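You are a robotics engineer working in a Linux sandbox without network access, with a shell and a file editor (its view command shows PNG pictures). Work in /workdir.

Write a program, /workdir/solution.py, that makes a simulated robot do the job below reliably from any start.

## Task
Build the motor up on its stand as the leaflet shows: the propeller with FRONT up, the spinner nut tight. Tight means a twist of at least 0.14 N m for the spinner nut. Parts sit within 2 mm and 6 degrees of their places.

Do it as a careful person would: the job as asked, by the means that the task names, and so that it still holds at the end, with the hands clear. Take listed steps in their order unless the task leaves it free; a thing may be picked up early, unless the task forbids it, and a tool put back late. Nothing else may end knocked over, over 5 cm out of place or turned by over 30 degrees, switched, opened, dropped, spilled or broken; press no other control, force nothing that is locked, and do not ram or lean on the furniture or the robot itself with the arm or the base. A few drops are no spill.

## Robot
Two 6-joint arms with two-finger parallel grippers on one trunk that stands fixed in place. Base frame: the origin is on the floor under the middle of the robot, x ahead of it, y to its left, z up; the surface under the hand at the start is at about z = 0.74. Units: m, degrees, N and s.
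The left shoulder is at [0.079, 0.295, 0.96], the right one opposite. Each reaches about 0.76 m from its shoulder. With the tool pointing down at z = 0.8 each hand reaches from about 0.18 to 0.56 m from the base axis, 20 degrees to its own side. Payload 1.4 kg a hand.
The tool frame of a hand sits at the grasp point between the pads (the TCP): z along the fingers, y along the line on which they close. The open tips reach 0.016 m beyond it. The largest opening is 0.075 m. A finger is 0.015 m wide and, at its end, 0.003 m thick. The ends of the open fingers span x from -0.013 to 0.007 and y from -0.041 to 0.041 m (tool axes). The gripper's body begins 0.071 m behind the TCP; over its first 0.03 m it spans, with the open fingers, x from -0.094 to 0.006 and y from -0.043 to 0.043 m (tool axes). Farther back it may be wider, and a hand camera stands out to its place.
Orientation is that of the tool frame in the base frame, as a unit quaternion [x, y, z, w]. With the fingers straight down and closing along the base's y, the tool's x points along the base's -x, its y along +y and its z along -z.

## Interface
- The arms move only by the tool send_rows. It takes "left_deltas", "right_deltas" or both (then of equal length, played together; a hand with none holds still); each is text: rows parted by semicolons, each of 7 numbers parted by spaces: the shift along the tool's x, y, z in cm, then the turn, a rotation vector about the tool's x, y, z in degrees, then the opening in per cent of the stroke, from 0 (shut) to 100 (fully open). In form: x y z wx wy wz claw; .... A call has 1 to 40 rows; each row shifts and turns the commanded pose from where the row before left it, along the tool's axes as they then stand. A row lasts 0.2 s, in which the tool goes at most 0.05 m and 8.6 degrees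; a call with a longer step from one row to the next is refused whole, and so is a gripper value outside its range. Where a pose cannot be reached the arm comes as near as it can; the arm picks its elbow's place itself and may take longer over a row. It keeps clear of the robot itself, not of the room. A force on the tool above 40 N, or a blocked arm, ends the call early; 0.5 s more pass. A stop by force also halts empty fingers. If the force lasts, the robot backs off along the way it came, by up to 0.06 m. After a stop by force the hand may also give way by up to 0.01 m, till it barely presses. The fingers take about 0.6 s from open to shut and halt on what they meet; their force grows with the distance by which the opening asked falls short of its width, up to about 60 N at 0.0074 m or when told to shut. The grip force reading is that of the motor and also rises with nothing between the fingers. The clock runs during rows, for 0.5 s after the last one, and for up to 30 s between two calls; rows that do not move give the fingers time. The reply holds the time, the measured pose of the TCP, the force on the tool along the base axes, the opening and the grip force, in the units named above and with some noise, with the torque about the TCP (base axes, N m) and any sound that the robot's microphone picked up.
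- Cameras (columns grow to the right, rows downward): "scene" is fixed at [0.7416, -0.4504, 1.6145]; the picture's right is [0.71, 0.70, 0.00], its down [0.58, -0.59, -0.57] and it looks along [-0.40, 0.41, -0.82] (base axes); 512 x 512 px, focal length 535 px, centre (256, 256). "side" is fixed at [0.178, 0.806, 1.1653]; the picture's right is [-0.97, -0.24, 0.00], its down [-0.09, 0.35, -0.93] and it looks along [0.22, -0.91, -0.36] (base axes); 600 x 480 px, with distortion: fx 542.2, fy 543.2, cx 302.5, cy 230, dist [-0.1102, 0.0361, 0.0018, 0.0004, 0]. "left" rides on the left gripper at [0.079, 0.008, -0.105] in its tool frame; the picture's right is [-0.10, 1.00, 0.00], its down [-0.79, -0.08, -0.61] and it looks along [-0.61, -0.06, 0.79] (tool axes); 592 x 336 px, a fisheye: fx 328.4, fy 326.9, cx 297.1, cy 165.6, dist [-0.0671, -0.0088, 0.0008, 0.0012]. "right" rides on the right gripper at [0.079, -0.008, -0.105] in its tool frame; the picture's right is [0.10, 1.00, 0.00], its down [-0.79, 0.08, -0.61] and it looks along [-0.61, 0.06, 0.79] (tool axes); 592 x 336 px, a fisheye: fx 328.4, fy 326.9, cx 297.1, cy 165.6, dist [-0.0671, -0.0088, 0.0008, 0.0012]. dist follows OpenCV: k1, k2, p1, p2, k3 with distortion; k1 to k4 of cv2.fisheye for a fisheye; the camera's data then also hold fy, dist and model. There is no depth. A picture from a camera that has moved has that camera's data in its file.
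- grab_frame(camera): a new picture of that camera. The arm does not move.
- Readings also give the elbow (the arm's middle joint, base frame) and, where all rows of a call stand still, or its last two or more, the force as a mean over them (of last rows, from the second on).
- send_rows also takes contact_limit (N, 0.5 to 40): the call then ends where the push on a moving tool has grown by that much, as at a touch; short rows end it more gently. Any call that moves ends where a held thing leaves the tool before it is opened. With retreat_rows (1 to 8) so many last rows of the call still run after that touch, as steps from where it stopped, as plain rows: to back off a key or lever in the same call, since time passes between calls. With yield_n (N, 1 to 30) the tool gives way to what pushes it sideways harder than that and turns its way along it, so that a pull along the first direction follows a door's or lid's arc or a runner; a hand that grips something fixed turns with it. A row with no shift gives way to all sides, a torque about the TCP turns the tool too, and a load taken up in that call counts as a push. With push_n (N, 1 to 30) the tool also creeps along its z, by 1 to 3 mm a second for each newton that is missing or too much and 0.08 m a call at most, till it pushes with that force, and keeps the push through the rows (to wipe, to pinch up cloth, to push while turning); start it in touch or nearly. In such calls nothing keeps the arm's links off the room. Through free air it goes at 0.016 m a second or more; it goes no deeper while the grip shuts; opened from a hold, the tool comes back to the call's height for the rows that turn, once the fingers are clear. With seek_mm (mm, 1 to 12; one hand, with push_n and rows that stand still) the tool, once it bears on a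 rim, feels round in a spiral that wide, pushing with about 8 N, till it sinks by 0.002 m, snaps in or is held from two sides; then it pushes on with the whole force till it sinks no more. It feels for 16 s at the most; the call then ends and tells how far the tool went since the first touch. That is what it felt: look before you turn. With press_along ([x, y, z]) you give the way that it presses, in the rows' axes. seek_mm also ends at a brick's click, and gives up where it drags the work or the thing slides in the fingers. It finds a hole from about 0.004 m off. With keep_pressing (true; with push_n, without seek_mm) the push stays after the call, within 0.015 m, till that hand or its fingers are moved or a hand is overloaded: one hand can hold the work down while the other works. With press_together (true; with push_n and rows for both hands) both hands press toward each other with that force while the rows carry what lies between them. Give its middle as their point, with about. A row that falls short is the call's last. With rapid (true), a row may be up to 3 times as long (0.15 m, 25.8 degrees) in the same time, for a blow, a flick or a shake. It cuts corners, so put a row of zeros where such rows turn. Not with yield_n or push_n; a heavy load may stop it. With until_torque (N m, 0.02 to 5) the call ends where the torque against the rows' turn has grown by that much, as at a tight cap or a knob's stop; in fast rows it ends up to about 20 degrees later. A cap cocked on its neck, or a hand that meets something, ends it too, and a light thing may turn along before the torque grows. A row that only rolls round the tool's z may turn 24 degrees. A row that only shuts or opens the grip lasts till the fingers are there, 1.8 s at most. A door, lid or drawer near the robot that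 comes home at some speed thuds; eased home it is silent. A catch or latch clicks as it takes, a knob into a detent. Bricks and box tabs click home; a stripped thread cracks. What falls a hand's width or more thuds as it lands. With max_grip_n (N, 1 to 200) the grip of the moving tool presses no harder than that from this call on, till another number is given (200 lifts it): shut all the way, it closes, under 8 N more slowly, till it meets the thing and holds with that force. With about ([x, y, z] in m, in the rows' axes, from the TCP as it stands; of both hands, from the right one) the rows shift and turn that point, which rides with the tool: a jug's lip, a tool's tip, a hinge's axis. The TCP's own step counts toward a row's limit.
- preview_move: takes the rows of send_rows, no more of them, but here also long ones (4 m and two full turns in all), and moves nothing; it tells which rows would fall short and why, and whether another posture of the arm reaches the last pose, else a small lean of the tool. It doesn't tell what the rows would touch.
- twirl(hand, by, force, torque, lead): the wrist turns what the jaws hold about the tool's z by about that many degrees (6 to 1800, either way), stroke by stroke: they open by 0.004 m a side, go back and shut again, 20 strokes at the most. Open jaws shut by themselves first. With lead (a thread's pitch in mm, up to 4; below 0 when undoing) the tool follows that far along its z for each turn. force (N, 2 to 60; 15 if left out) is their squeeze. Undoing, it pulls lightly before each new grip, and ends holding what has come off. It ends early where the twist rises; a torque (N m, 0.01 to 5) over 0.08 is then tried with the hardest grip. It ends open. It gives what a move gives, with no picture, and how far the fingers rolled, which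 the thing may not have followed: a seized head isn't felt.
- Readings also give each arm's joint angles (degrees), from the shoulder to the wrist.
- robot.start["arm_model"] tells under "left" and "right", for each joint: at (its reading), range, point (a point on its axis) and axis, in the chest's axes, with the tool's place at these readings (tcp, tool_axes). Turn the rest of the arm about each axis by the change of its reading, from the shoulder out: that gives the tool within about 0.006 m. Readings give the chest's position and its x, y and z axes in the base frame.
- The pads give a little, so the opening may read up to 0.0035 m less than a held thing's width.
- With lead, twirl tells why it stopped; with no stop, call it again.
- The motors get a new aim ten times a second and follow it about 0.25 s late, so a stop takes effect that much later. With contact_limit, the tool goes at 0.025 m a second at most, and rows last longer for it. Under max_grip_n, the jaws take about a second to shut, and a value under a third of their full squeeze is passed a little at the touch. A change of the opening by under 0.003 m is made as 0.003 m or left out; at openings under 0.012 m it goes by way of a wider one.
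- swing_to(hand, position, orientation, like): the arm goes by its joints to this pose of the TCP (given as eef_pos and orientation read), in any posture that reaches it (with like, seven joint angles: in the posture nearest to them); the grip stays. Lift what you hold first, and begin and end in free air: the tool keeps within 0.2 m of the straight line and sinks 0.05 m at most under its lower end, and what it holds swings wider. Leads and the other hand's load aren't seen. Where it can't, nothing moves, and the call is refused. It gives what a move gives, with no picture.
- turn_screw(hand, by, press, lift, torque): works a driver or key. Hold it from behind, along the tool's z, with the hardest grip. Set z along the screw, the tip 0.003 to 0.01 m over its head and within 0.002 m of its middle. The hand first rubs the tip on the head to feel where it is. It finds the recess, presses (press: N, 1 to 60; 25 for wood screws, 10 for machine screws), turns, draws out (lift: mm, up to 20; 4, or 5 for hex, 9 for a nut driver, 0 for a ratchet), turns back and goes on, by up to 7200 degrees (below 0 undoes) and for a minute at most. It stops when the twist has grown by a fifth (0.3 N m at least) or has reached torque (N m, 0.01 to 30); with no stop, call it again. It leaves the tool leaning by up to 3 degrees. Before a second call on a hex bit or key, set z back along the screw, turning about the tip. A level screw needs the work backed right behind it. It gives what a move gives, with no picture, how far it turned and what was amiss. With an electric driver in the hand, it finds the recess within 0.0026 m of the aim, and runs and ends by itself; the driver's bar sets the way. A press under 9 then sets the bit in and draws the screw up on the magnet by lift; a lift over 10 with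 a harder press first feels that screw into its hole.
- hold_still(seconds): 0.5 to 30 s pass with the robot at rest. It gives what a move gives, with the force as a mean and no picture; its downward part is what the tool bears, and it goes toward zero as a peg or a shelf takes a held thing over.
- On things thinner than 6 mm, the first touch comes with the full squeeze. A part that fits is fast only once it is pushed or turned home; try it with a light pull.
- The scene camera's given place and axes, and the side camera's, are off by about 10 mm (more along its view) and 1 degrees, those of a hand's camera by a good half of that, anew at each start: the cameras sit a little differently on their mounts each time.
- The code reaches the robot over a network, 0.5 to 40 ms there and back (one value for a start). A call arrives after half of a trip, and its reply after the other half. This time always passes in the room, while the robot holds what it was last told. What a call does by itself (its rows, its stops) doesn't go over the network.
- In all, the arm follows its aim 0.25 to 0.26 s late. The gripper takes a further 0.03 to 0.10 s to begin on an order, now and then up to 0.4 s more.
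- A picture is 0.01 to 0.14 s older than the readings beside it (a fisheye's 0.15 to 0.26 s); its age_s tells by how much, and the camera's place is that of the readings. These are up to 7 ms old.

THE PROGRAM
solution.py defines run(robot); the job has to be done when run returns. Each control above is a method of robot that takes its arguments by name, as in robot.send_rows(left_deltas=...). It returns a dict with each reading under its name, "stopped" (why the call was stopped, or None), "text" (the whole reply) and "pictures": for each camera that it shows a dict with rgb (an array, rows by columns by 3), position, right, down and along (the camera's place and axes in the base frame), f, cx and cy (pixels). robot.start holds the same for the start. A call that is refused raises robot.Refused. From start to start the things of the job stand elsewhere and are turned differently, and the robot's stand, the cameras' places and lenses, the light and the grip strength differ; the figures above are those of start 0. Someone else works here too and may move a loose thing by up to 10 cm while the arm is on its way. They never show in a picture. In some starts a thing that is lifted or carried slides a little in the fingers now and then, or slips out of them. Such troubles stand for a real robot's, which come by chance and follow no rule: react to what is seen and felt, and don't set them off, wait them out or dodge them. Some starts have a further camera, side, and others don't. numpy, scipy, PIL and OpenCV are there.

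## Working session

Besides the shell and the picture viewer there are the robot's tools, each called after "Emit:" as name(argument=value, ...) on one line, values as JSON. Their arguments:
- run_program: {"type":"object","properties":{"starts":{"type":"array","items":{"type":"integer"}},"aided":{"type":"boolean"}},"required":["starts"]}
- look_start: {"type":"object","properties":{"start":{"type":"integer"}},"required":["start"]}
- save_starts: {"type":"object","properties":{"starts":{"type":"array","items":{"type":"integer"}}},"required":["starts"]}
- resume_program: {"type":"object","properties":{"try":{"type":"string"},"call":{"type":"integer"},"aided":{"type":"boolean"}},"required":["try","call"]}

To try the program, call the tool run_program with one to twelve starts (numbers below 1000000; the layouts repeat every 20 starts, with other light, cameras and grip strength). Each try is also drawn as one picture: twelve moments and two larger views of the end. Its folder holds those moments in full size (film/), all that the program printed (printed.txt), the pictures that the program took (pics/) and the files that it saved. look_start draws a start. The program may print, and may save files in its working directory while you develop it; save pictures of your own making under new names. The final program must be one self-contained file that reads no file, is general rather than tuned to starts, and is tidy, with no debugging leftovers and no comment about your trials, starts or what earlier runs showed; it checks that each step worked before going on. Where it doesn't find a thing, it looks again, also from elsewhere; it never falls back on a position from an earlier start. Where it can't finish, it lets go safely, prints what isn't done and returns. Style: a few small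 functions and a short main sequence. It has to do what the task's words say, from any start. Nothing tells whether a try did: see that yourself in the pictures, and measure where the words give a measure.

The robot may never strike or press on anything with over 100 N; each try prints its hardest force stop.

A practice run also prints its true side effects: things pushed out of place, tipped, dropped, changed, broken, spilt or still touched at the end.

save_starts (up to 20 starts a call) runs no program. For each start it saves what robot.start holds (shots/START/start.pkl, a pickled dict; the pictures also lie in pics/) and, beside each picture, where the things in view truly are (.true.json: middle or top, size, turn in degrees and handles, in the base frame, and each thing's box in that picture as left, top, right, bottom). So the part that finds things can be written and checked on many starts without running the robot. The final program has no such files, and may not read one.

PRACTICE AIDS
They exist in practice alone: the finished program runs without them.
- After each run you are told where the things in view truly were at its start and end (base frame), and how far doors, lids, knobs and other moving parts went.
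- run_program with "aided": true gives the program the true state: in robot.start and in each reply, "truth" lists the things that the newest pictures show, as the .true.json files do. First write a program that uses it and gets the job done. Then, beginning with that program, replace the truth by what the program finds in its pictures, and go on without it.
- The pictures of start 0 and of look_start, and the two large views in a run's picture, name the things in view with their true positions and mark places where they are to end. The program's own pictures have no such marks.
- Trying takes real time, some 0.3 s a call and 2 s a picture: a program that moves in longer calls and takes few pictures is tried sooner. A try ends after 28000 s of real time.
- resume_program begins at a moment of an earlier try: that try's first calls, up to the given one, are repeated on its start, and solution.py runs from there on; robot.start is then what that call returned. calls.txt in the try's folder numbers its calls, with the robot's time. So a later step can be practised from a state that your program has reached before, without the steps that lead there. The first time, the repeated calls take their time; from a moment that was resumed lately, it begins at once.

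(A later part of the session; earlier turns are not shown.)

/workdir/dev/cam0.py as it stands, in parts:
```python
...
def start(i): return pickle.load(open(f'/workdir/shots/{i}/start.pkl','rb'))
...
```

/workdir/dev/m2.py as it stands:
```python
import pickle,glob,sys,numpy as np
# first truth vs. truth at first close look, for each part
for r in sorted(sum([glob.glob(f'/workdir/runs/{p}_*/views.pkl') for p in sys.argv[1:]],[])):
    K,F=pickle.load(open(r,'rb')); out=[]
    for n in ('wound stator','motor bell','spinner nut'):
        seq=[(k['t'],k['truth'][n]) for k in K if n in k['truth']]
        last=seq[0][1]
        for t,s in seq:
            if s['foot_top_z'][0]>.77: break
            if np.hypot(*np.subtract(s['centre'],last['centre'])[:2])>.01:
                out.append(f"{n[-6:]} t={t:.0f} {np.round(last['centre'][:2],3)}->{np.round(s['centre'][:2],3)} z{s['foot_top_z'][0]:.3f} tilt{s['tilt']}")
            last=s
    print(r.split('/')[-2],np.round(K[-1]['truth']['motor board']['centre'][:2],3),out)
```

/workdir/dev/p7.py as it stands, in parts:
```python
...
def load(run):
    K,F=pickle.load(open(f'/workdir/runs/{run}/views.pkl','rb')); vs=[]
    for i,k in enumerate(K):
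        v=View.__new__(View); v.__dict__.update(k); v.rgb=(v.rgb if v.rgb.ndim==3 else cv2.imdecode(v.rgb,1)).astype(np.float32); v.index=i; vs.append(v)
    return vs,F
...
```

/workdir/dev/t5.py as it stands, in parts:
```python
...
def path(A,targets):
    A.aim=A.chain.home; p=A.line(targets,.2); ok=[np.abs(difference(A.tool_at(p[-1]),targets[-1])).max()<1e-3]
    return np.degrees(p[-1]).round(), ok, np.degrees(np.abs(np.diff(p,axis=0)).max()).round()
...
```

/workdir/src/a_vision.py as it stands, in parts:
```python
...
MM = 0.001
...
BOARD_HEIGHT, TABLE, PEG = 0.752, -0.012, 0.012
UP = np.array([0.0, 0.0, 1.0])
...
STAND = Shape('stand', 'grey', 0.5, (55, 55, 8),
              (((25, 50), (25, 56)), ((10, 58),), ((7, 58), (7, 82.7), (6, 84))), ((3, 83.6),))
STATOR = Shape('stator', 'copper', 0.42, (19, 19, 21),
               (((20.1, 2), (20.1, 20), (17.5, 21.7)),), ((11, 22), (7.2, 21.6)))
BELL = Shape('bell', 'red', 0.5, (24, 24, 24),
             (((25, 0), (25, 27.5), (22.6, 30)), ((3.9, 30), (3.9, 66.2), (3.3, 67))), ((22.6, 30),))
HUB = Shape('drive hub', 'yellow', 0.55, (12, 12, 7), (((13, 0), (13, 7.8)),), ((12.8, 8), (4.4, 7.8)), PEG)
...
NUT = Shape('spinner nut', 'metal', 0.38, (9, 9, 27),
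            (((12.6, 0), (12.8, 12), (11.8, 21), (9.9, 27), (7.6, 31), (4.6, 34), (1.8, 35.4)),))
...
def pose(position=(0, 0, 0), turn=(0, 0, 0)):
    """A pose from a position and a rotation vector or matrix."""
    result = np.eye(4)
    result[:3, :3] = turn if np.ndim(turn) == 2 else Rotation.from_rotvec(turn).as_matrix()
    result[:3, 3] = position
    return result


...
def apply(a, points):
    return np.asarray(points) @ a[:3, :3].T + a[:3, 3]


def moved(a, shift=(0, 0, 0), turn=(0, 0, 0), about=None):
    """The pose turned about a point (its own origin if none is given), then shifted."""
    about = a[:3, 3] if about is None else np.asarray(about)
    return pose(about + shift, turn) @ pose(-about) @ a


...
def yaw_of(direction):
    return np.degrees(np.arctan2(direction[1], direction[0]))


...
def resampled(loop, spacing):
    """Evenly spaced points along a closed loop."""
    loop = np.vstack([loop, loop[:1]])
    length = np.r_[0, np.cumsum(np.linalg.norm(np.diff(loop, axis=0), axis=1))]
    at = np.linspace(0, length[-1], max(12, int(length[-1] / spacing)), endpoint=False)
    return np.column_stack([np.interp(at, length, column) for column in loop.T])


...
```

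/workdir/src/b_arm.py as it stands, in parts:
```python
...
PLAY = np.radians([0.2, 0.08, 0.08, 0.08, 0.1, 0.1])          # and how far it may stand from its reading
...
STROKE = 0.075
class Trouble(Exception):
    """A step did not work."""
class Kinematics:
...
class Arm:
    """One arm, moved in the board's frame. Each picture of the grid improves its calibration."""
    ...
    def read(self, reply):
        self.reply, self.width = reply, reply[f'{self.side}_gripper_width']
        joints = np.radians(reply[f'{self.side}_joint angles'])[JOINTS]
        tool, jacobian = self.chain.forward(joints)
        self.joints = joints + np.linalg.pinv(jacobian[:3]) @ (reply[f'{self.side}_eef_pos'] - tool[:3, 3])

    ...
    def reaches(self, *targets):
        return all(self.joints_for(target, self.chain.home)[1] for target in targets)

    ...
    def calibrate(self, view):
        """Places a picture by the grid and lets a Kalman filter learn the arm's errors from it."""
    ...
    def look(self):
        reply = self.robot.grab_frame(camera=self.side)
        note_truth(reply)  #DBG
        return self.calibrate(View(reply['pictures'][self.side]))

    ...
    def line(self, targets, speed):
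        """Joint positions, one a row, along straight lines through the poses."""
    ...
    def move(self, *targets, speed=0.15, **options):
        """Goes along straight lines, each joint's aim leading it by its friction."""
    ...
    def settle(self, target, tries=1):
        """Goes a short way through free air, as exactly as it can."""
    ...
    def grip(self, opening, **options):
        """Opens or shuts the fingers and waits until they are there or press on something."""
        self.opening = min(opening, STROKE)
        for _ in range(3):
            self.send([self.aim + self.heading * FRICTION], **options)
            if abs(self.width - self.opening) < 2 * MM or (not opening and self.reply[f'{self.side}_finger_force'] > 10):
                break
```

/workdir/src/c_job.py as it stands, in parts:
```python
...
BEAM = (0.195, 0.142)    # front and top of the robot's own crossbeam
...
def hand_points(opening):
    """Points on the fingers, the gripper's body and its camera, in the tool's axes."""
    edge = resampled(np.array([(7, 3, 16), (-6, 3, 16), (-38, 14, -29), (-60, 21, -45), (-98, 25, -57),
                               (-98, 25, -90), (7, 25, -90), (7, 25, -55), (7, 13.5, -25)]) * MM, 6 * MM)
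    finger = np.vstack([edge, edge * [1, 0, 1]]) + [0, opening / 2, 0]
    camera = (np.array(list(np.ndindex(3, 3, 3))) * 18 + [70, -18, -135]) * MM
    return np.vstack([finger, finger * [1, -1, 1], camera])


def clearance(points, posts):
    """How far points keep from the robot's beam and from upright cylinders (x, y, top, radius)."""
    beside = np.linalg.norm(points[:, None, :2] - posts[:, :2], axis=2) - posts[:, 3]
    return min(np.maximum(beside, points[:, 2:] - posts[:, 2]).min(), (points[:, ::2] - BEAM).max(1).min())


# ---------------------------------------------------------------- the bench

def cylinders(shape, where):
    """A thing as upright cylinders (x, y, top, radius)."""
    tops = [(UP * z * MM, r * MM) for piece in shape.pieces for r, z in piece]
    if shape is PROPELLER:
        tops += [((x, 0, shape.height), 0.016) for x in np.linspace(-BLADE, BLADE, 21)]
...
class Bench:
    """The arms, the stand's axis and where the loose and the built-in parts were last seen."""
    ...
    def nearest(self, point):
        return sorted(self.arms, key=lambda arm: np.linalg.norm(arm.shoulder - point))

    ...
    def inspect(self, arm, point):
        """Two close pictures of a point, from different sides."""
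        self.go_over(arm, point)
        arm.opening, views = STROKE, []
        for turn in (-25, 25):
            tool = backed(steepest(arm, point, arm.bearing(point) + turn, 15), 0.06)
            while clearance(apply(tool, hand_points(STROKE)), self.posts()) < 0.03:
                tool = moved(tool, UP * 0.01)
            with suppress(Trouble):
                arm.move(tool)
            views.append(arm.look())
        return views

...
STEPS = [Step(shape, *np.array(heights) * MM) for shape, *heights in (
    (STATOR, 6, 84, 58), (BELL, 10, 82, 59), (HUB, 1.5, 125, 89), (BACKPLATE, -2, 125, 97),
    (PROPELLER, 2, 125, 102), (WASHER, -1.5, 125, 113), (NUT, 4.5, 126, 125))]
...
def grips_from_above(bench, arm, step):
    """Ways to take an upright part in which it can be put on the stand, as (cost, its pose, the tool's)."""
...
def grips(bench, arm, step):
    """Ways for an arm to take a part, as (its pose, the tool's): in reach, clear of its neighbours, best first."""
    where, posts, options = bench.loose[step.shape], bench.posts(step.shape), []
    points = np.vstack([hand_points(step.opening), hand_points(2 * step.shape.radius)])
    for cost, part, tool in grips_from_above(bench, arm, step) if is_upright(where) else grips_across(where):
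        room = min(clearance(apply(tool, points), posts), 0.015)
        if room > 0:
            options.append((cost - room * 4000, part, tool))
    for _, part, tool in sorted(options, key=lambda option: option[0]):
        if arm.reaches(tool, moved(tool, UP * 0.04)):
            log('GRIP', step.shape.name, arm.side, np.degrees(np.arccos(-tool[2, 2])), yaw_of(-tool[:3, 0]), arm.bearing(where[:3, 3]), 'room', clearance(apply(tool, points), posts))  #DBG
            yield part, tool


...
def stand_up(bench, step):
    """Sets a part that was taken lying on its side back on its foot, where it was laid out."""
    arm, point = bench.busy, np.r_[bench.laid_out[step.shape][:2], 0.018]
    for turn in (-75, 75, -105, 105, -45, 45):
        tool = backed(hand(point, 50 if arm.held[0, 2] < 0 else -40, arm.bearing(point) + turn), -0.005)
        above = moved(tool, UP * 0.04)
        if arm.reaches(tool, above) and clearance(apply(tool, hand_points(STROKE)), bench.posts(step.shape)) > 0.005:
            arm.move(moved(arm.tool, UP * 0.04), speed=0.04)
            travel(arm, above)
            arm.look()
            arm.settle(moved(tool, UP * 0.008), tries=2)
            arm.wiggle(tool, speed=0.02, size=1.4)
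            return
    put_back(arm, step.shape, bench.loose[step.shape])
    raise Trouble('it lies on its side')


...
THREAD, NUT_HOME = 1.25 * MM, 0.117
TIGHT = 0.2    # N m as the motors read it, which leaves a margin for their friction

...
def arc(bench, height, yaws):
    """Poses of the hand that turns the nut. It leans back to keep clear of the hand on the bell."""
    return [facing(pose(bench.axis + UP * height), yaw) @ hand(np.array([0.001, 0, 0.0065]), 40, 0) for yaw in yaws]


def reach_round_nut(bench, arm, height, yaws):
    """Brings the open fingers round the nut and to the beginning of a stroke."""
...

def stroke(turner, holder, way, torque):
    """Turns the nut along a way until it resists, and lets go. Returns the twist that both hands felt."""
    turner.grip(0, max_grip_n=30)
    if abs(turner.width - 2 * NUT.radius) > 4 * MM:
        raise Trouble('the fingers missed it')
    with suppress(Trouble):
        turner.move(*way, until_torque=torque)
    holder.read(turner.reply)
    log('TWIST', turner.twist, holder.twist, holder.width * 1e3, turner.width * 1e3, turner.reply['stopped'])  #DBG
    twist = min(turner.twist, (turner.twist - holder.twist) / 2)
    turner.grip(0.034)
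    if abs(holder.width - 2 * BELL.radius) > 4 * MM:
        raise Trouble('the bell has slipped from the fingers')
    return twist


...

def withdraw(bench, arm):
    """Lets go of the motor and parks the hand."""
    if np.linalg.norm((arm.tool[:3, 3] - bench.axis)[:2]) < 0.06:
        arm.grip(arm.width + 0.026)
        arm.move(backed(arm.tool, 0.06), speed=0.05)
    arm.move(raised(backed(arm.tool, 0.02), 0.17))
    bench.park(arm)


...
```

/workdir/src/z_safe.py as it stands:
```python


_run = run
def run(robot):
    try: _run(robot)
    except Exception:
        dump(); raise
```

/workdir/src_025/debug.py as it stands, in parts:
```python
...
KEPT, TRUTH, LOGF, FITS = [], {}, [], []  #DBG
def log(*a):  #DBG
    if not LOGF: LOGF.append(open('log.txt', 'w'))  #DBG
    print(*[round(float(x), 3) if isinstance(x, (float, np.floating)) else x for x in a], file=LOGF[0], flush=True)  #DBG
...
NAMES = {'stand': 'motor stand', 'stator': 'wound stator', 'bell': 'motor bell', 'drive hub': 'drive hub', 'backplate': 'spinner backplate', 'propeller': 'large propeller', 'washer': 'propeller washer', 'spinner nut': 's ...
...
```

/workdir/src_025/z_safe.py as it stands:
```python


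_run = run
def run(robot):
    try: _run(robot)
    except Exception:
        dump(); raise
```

```bash
cd /workdir; ls shots | tr '\n' ' '; export OMP_NUM_THREADS=1; cat > dev/q1.py <<'E'
import sys; sys.path.insert(0,'/workdir/dev')
from p7 import *
S.log=lambda *a:None; S.keep=lambda *a:None
def mkarm(side,k=0):
    st=pickle.load(open(f'/workdir/shots/{k}/start.pkl','rb'))
    a=Arm.__new__(Arm); a.side=side; a.chain=Kinematics(st['arm_model'][side],np.array(st['chest position']))
    a.base,a.offsets=pose(-UP*BOARD_HEIGHT),np.zeros(6); a.doubt=np.diag(np.r_[[0.03]*6,0.03,0.03,0.005,[0.01]*3]**2); a.width=.075
    return a
if __name__=='__main__':
  for run in sys.argv[1:]:
    vs,F=load(run); A={s:mkarm(s) for s in ('left','right')}
    for v in vs[:24]:
        a=A[v.side]; a.joints=v.motors; a.mount=v.mount; a.doubt[:6,:6]+=np.diag(PLAY**2); a.calibrate(v)
    print(run,[ (apply(a.base,[.203,0,.894])*1e3).round(1) for a in A.values()],flush=True)
E
python3 dev/q1.py 026_start65 026_start60 026_start61 026_start62 026_start63 026_start70 026_start72 026_start76
```

```text
0 1 10 11 12 13 14 15 16 17 18 19 2 3 4 5 6 7 8 9 026_start65 [array([209.1,  11.1, 141.4]), array([203.2,  19.6, 144. ])]
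026_start60 [array([206.5,  16. , 143.8]), array([193.5,  11.2, 141.5])]
026_start61 [array([184.4,  15.6, 144.9]), array([207.8,  14.2, 134.3])]
026_start62 [array([191.7,  17.1, 143. ]), array([211.1,  17.8, 140.6])]
026_start63 [array([189.5,  14.5, 144.7]), array([199.2,  18.7, 143.6])]
026_start70 [array([209.9,  13.2, 141.3]), array([193.8,  14.9, 138. ])]
026_start72 [array([211.6,  17.6, 144.7]), array([196.7,  14.7, 141.9])]
026_start76 [array([202.7,  15. , 141.5]), array([192.1,  14.8, 139.1])]
```

```bash
cd /workdir; export OMP_NUM_THREADS=1; cat > dev/q2.py <<'E'
import sys; sys.path.insert(0,'/workdir/dev')
from q1 import *
def mkbench(run):
    vs,F=load(run); b=Bench.__new__(Bench); b.arms=b.left,b.right=mkarm('left'),mkarm('right')
    b.loose={SH[n]:w for t,n,i,w,f in F if t=='survey' and i[0]<8}; b.built={STAND:b.loose.pop(STAND)}
    b.axis=b.built[STAND][:3,3]*[1,1,0]; b.laid_out={s:w[:3,3] for s,w in b.loose.items()}
    for a in b.arms: a.base[:2,3]=[-.008,.015]
    return b
if __name__=='__main__':
    b=mkbench('026_start65'); step=STEPS[1]; b.built[STATOR]=pose(b.axis+UP*.058); b.loose.pop(STATOR)
    posts=b.posts(BELL); points=np.vstack([hand_points(step.opening), hand_points(2 * step.shape.radius)])
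    for arm in b.arms:
        rows=[]
        for cost,part,tool in grips_from_above(b,arm,step):
            P=apply(tool,points); beam=(P[:,::2]-BEAM).max(1)
            beside = np.linalg.norm(P[:, None, :2] - posts[:, :2], axis=2) - posts[:, 3]
            if arm.reaches(tool,moved(tool,UP*.04)) and beam.min()>-.025: print(arm.side,'pitch',round(np.degrees(np.arccos(-tool[2,2]))),'yaw',round(yaw_of(-tool[:3,0])),'beam',round(beam.min()*1e3),(points[beam.argmin()]*1e3).round(),'posts',round(np.maximum(beside,P[:,2:]-posts[:,2]).min()*1e3))
E
python3 dev/q2.py
```

```text
left pitch 15 yaw -91 beam -10 [-98. -62. -58.] posts 4
left pitch 15 yaw -76 beam -15 [  7. -62. -89.] posts 5
left pitch 22 yaw -166 beam -24 [-98. -62. -58.] posts -3
left pitch 22 yaw -106 beam -24 [-98. -62. -58.] posts 3
left pitch 22 yaw -91 beam -10 [-98. -62. -58.] posts 4
left pitch 22 yaw -76 beam -18 [  7. -62. -89.] posts 5
left pitch 30 yaw -166 beam -9 [-98. -62. -58.] posts 0
left pitch 30 yaw -151 beam -19 [-98. -62. -58.] posts 5
left pitch 30 yaw -136 beam -23 [-93. -61. -55.] posts 2
left pitch 30 yaw -121 beam -23 [-93. -61. -55.] posts 4
left pitch 30 yaw -106 beam -19 [-98. -62. -58.] posts 3
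left pitch 30 yaw -91 beam -9 [-98. -62. -58.] posts 4
left pitch 30 yaw -76 beam -21 [  7. -62. -89.] posts 5
left pitch 38 yaw -151 beam -6 [-98. -62. -58.] posts -6
left pitch 38 yaw -136 beam -13 [-98. -62. -58.] posts 0
left pitch 38 yaw -121 beam -15 [-93. -61. -55.] posts 3
left pitch 38 yaw -106 beam -14 [-93. -61. -55.] posts 3
left pitch 38 yaw -91 beam -9 [-98. -62. -58.] posts 4
left pitch 38 yaw -76 beam -24 [  7. -62. -89.] posts 6
left pitch 45 yaw -151 beam 7 [-98. -62. -58.] posts -15
left pitch 45 yaw -136 beam -3 [-98. -62. -58.] posts 0
left pitch 45 yaw -121 beam -9 [-98. -62. -58.] posts 2
left pitch 45 yaw -106 beam -10 [-93. -61. -55.] posts 2
left pitch 45 yaw -91 beam -9 [-98. -62. -58.] posts 4
right pitch 15 yaw 67 beam -17 [  7.  62. -89.] posts 4
right pitch 15 yaw 82 beam -13 [  7.  62. -89.] posts 3
right pitch 15 yaw 97 beam -18 [-98.  62. -58.] posts 3
right pitch 22 yaw 67 beam -24 [ 106.   18. -135.] posts 4
right pitch 22 yaw 82 beam -14 [  7.  62. -89.] posts 3
right pitch 22 yaw 97 beam -16 [-98.  62. -58.] posts 3
right pitch 30 yaw 82 beam -16 [  7.  62. -89.] posts 3
right pitch 30 yaw 97 beam -14 [-98.  62. -58.] posts 4
right pitch 30 yaw 112 beam -21 [-93.  61. -55.] posts 5
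right pitch 30 yaw 127 beam -23 [-93.  61. -55.] posts 1
right pitch 30 yaw 142 beam -21 [-93.  61. -55.] posts 13
right pitch 38 yaw 82 beam -18 [  7.  62. -89.] posts 3
right pitch 38 yaw 97 beam -12 [-98.  62. -58.] posts 3
right pitch 38 yaw 112 beam -15 [-93.  61. -55.] posts 4
right pitch 38 yaw 127 beam -14 [-93.  61. -55.] posts -7
right pitch 38 yaw 142 beam -11 [-98.  62. -58.] posts 2
right pitch 45 yaw 82 beam -19 [  7.  62. -89.] posts 2
right pitch 45 yaw 97 beam -10 [-93.  61. -55.] posts 2
right pitch 45 yaw 112 beam -10 [-93.  61. -55.] posts 4
right pitch 45 yaw 127 beam -7 [-98.  62. -58.] posts -10
right pitch 45 yaw 142 beam 1 [-98.  62. -58.] posts -7
```

```bash
cd /workdir; export OMP_NUM_THREADS=1; python3 - <<'E'
p='src/c_job.py'; s=open(p).read()
s=s.replace('''    edge = resampled(np.array([(7, 3, 16), (-6, 3, 16), (-38, 14, -29), (-60, 21, -45), (-98, 25, -57),
                               (-98, 25, -90), (7, 25, -90), (7, 25, -55), (7, 13.5, -25)]) * MM, 6 * MM)''','''    edge = resampled(np.array([(7, 3, 16), (-6, 3, 16), (-38, 14, -29), (-60, 21, -45), (-98, 25, -57),
                               (-98, 25, -90), (7, 25, -90), (7, 25, -55), (7, 13.5, -25)]) * MM, 6 * MM)''')
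old=s[s.index("def clearance"):s.index("# ---------------------------------------------------------------- the bench")]
new='''def clearance(points, posts):
    """How far points keep from upright cylinders (x, y, top, radius)."""
    beside = np.linalg.norm(points[:, None, :2] - posts[:, :2], axis=2) - posts[:, 3]
    return np.maximum(beside, points[:, 2:] - posts[:, 2]).min()


def room(points, posts):
    """How far points keep from upright cylinders and from the robot's own beam."""
    return min(clearance(points, posts), (points[:, ::2] - BEAM).max(1).min())


'''
s=s.replace(old,new)
s=s.replace("while clearance(apply(tool, hand_points(STROKE)), self.posts()) < 0.03","while room(apply(tool, hand_points(STROKE)), self.posts()) < 0.03")
s=s.replace("and clearance(apply(tool, hand_points(STROKE)), bench.posts(step.shape)) > 0.005","and room(apply(tool, hand_points(STROKE)), bench.posts(step.shape)) > 0.005")
s=s.replace('''        room = min(clearance(apply(tool, points), posts), 0.015)
        if room > 0:
            options.append((cost - room * 4000, part, tool))
''','''        spare = min(room(apply(tool, points), posts), 0.015)
        if spare > -0.03 and clearance(apply(tool, points), posts) > -0.002:
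            options.append((cost - spare * 4000, part, tool))
''')
s=s.replace("'room', clearance(apply(tool, points), posts))","'room', room(apply(tool, points), posts), clearance(apply(tool, points), posts))")
open(p,'w').write(s)
E
dev/build.sh c_job.py z_safe.py
cat > dev/q3.py <<'E'
import sys; sys.path.insert(0,'/workdir/dev')
from q2 import *
rng=np.random.default_rng(int(sys.argv[1]))
for run in sys.argv[2:]:
    b=mkbench(run); line=[]; bad=[]; n=0
    for step in STEPS:
        sh=step.shape; home=b.loose[sh]
        for k in range(5 if not sh.rest else 1):
            w=home
            while k:
                a=rng.uniform(0,7); w=moved(home,np.r_[np.cos(a),np.sin(a),0]*rng.uniform(.05,.1))
                if w[0,3]>.215 and clearance(w[None,:3,3],b.posts(sh))>sh.radius+.005: break
            b.loose[sh]=w; points=np.vstack([hand_points(step.opening), hand_points(2 * sh.radius)])
            g=next((t for arm in b.nearest(w[:3,3]) for p,t in grips(b,arm,step)),None); n+=1
            r=None if g is None else round(room(apply(g,points),b.posts(sh))*1e3)
            if not k: line.append(r)
            elif r is None or r<0: bad.append((sh.name[-4:],(w[:2,3]*1e3).round().astype(int).tolist(),r))
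            b.loose[sh]=home
        b.loose.pop(sh); b.built[sh]=pose(b.axis+UP*step.seat)
    print(run,line,bad,flush=True)
E
python3 dev/q3.py 1 022_start{0,1,2,3,5,7,10,11,12,14} > /tmp/o1 2>&1 & python3 dev/q3.py 2 022_start{16,19} 025_start{13,15,17,18,44,46,48,49} > /tmp/o2 2>&1; wait; cat /tmp/o1 /tmp/o2; python3 dev/m2.py $(cd runs; ls -d 02[235]_*) 2>&1 | tail -15 | cut -c1-200
```

```text
Traceback (most recent call last):
  File "/workdir/dev/q3.py", line 5, in <module>
    b=mkbench(run); line=[]; bad=[]; n=0
  File "/workdir/dev/q2.py", line 5, in mkbench
    b.loose={SH[n]:w for t,n,i,w,f in F if t=='survey' and i[0]<8}; b.built={STAND:b.loose.pop(STAND)}
                                                                                   ~~~~~~~~~~~^^^^^^^
KeyError: Shape(name='stand', colour='grey', clear=0.5, patch=(55, 55, 8), pieces=(((25, 50), (25, 56)), ((10, 58),), ((7, 58), (7, 82.7), (6, 84))), marks=((3, 83.6),), rest=0.0)
Traceback (most recent call last):
  File "/workdir/dev/q3.py", line 5, in <module>
    b=mkbench(run); line=[]; bad=[]; n=0
  File "/workdir/dev/q2.py", line 5, in mkbench
    b.loose={SH[n]:w for t,n,i,w,f in F if t=='survey' and i[0]<8}; b.built={STAND:b.loose.pop(STAND)}
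                                                                                   ~~~~~~~~~~~^^^^^^^
KeyError: Shape(name='stand', colour='grey', clear=0.5, patch=(55, 55, 8), pieces=(((25, 50), (25, 56)), ((10, 58),), ((7, 58), (7, 82.7), (6, 84))), marks=((3, 83.6),), rest=0.0)
```

```bash
cd /workdir; export OMP_NUM_THREADS=1; ls shots/5 shots/5/pics; cat dev/m2.py | head -30; python3 - <<'E'
s=open('/workdir/dev/q3.py').read()
s=s.replace("for run in sys.argv[2:]:\n    b=mkbench(run);","""import json
def mkbench(k):
    T={}
    for f in glob.glob(f'/workdir/shots/{k}/pics/*.true.json'):
        j=json.load(open(f)); j=j if isinstance(j,list) else j.get('things',j)
        for t in j: T[t['name']]=t
    b=Bench.__new__(Bench); b.arms=b.left,b.right=mkarm('left'),mkarm('right')
    b.loose={s:pose(np.r_[np.array(T[NAMES[n]]['centre'][:2])+[-.008,.015],s.rest],UP*np.pi/2) for n,s in SH.items() if NAMES[n] in T}
    if STAND not in b.loose: b.loose[STAND]=moved(b.loose[HUB],[.04,-.19,-.012])
    b.built={STAND:b.loose.pop(STAND)}
    b.axis=b.built[STAND][:3,3]*[1,1,0]; b.laid_out={s:w[:3,3] for s,w in b.loose.items()}
    for a in b.arms: a.base[:2,3]=[-.008,.015]
    return b
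for run in sys.argv[2:]:
    b=mkbench(run);""").replace("sh=step.shape; home=b.loose[sh]","sh=step.shape\n        if sh not in b.loose: line.append('?'); b.built[sh]=pose(b.axis+UP*step.seat); continue\n        home=b.loose[sh]")
open('/workdir/dev/q3.py','w').write(s)
E
python3 dev/q3.py 1 {0..9} > /tmp/o1 2>&1 & python3 dev/q3.py 2 {10..19} > /tmp/o2 2>&1; wait; cat /tmp/o1 /tmp/o2
```

```text
shots/5:
pics
start.pkl

shots/5/pics:
000_left.json
000_left.png
000_left.true.json
000_right.json
000_right.png
000_right.true.json
000_scene.json
000_scene.png
000_scene.true.json
000_side.json
000_side.png
000_side.true.json
import pickle,glob,sys,numpy as np
# first truth vs. truth at first close look, for each part
for r in sorted(sum([glob.glob(f'/workdir/runs/{p}_*/views.pkl') for p in sys.argv[1:]],[])):
    K,F=pickle.load(open(r,'rb')); out=[]
    for n in ('wound stator','motor bell','spinner nut'):
        seq=[(k['t'],k['truth'][n]) for k in K if n in k['truth']]
        last=seq[0][1]
        for t,s in seq:
            if s['foot_top_z'][0]>.77: break
            if np.hypot(*np.subtract(s['centre'],last['centre'])[:2])>.01:
                out.append(f"{n[-6:]} t={t:.0f} {np.round(last['centre'][:2],3)}->{np.round(s['centre'][:2],3)} z{s['foot_top_z'][0]:.3f} tilt{s['tilt']}")
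            last=s
    print(r.split('/')[-2],np.round(K[-1]['truth']['motor board']['centre'][:2],3),out)
0 [22, 54, 18, 29, 70, 25, 98] []
1 [27, 37, 67, 22, 70, 34, 100] []
2 [14, 70, 18, 29, 70, 25, 98] []
3 [50, 36, 43, 22, 70, 33, 106] []
4 [20, 46, 30, 20, 67, 18, 99] []
5 [20, -13, 18, 29, 70, 25, 98] [('ator', [251, 310], -1), ('ator', [232, 314], -20), ('bell', [257, -109], -3), ('bell', [243, 58], -3)]
6 [51, 55, 30, 20, 67, 18, 99] []
7 [63, 41, 22, 15, 70, 17, 70] []
8 [53, 40, 40, 36, 67, 36, 92] []
9 [15, 56, 43, 22, 70, 33, 100] []
10 [41, 27, 21, 23, 67, 26, 76] [('bell', [241, 430], -18), ('bell', [244, 436], -16)]
11 [25, 66, 75, 19, 65, 37, 106] []
12 [24, 38, 18, 29, 70, 25, 98] []
13 [49, 32, 38, 21, 67, 34, 139] []
14 [32, 34, 30, 20, 67, 18, 110] [('bell', [243, 290], -18)]
15 [30, 6, 34, 22, 67, 34, 94] []
16 [6, 31, 40, 36, 67, 36, 85] [('ator', [221, 430], -30)]
17 [25, 41, 18, 29, 70, 25, 79] []
18 [15, 58, 34, 22, 67, 34, 116] []
19 [17, 22, 29, 25, 70, 31, 104] []
```

```bash
cd /workdir; python3 - <<'E'
p='src/c_job.py'; s=open(p).read()
s=s.replace("TIGHT = 0.2    # N m as the motors read it, which leaves a margin for their friction","SNUG, TIGHT = 0.125, 0.22    # N m as the motors read it, which leaves a margin for their friction")
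old=s[s.index("def stroke("):s.index("def withdraw")]
new='''def stroke(turner, holder, way, squeeze):
    """Turns the nut along a way, as hard as the squeeze lets it. Returns the twist that both hands felt."""
    turner.grip(0, max_grip_n=squeeze)
    if abs(turner.width - 2 * NUT.radius) > 4 * MM:
        raise Trouble('the fingers missed it')
    with suppress(Trouble):
        turner.move(*way)
    holder.read(turner.reply)
    log('TWIST', turner.twist, holder.twist, holder.width * 1e3, turner.width * 1e3, turner.reply['stopped'], squeeze)  #DBG
    rolled_off = turner.reply['stopped']    # which the fingers do only where the nut resists
    twist = SNUG if rolled_off else min(turner.twist, (turner.twist - holder.twist) / 2)
    turner.grip(0.034)
    if abs(holder.width - 2 * BELL.radius) > 4 * MM:
        raise Trouble('the bell has slipped from the fingers')
    if twist >= SNUG and TRUTH: turner.look(); log('NUTYAW', (TRUTH['spinner nut']['yaw'] - TRUTH['motor bell']['yaw']) % 360, TRUTH['motor bell']['yaw'])  #DBG
    return twist


def run_nut_down(bench, turner, holder, yaw):
    """Turns the nut clockwise, in shorter and firmer strokes once it is snug, until it has twice felt tight."""
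    yaws = yaw + np.arange(40, -41, -10)
    height, squeeze, twists = bench.built[NUT][2, 3] + 0.5 * MM, 30, [0]
    yaws = [y for y in yaws if turner.reaches(*arc(bench, height + 0.005, [y]))]
    log('YAWS', np.array(yaws))  #DBG
    if len(yaws) < 3:
        raise Trouble('no hand can get at it')
    reach_round_nut(bench, turner, height, yaws)
    while len(twists) < 60 and squeeze < 75:
        snug = twists[-1] >= SNUG
        if snug or len(twists) % 6 == 1:
            turner.look()
            turner.settle(arc(bench, height, yaws)[0], tries=2)
        squeeze += 6 if snug else 0
        twists.append(stroke(turner, holder, arc(bench, height - 0.002, yaws[:5] if snug else yaws), squeeze))
        if sum(twist > TIGHT for twist in twists) == 2:
            return
        height = max(NUT_HOME, height - THREAD * np.ptp(yaws) / 360)
        turner.move(*arc(bench, height, np.linspace(yaw_of(turner.tool[:3, 2]), yaws[0], 9)))
    raise Trouble('it does not get tight')


'''
s=s.replace(old,new)
s=s.replace('''    yaws = yaw + np.arange(40, -41, -10)
    height, squeeze, twists = bench.built[NUT][2, 3] + 0.5 * MM, 30, [0]
    yaws = [y for y in yaws if''','''    height, squeeze, twists = bench.built[NUT][2, 3] + 0.5 * MM, 30, [0]
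    yaws = [y for y in yaw + np.arange(40, -41, -10) if''')
open(p,'w').write(s)
E
dev/build.sh c_job.py z_safe.py; grep -n "clearance\|room(" src/c_job.py | cut -c1-150
```

```text
50:def clearance(points, posts):
56:def room(points, posts):
58:    return min(clearance(points, posts), (points[:, ::2] - BEAM).max(1).min())
159:            while room(apply(tool, hand_points(STROKE)), self.posts()) < 0.03:
264:        spare = min(room(apply(tool, points), posts), 0.015)
265:        if spare > -0.03 and clearance(apply(tool, points), posts) > -0.002:
269:            log('GRIP', step.shape.name, arm.side, np.degrees(np.arccos(-tool[2, 2])), yaw_of(-tool[:3, 0]), arm.bearing(where[:3, 3]), 'room', ro
327:        if arm.reaches(tool, above) and room(apply(tool, hand_points(STROKE)), bench.posts(step.shape)) > 0.005:
```

```bash
cd /workdir; ls runs | tail -4; dev/build.sh c_job.py z_safe.py; grep -n "SNUG" solution.py | cut -c1-140
```

```text
026_start76
026_start79
026_start81
026_start92
1261:SNUG, TIGHT = 0.125, 0.22    # N m as the motors read it, which leaves a margin for their friction
1311:    twist = SNUG if rolled_off else min(turner.twist, (turner.twist - holder.twist) / 2)
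1315:    if twist >= SNUG and TRUTH: turner.look(); log('NUTYAW', (TRUTH['spinner nut']['yaw'] - TRUTH['motor bell']['yaw']) % 360, TRUTH['m
1328:        snug = twists[-1] >= SNUG
```

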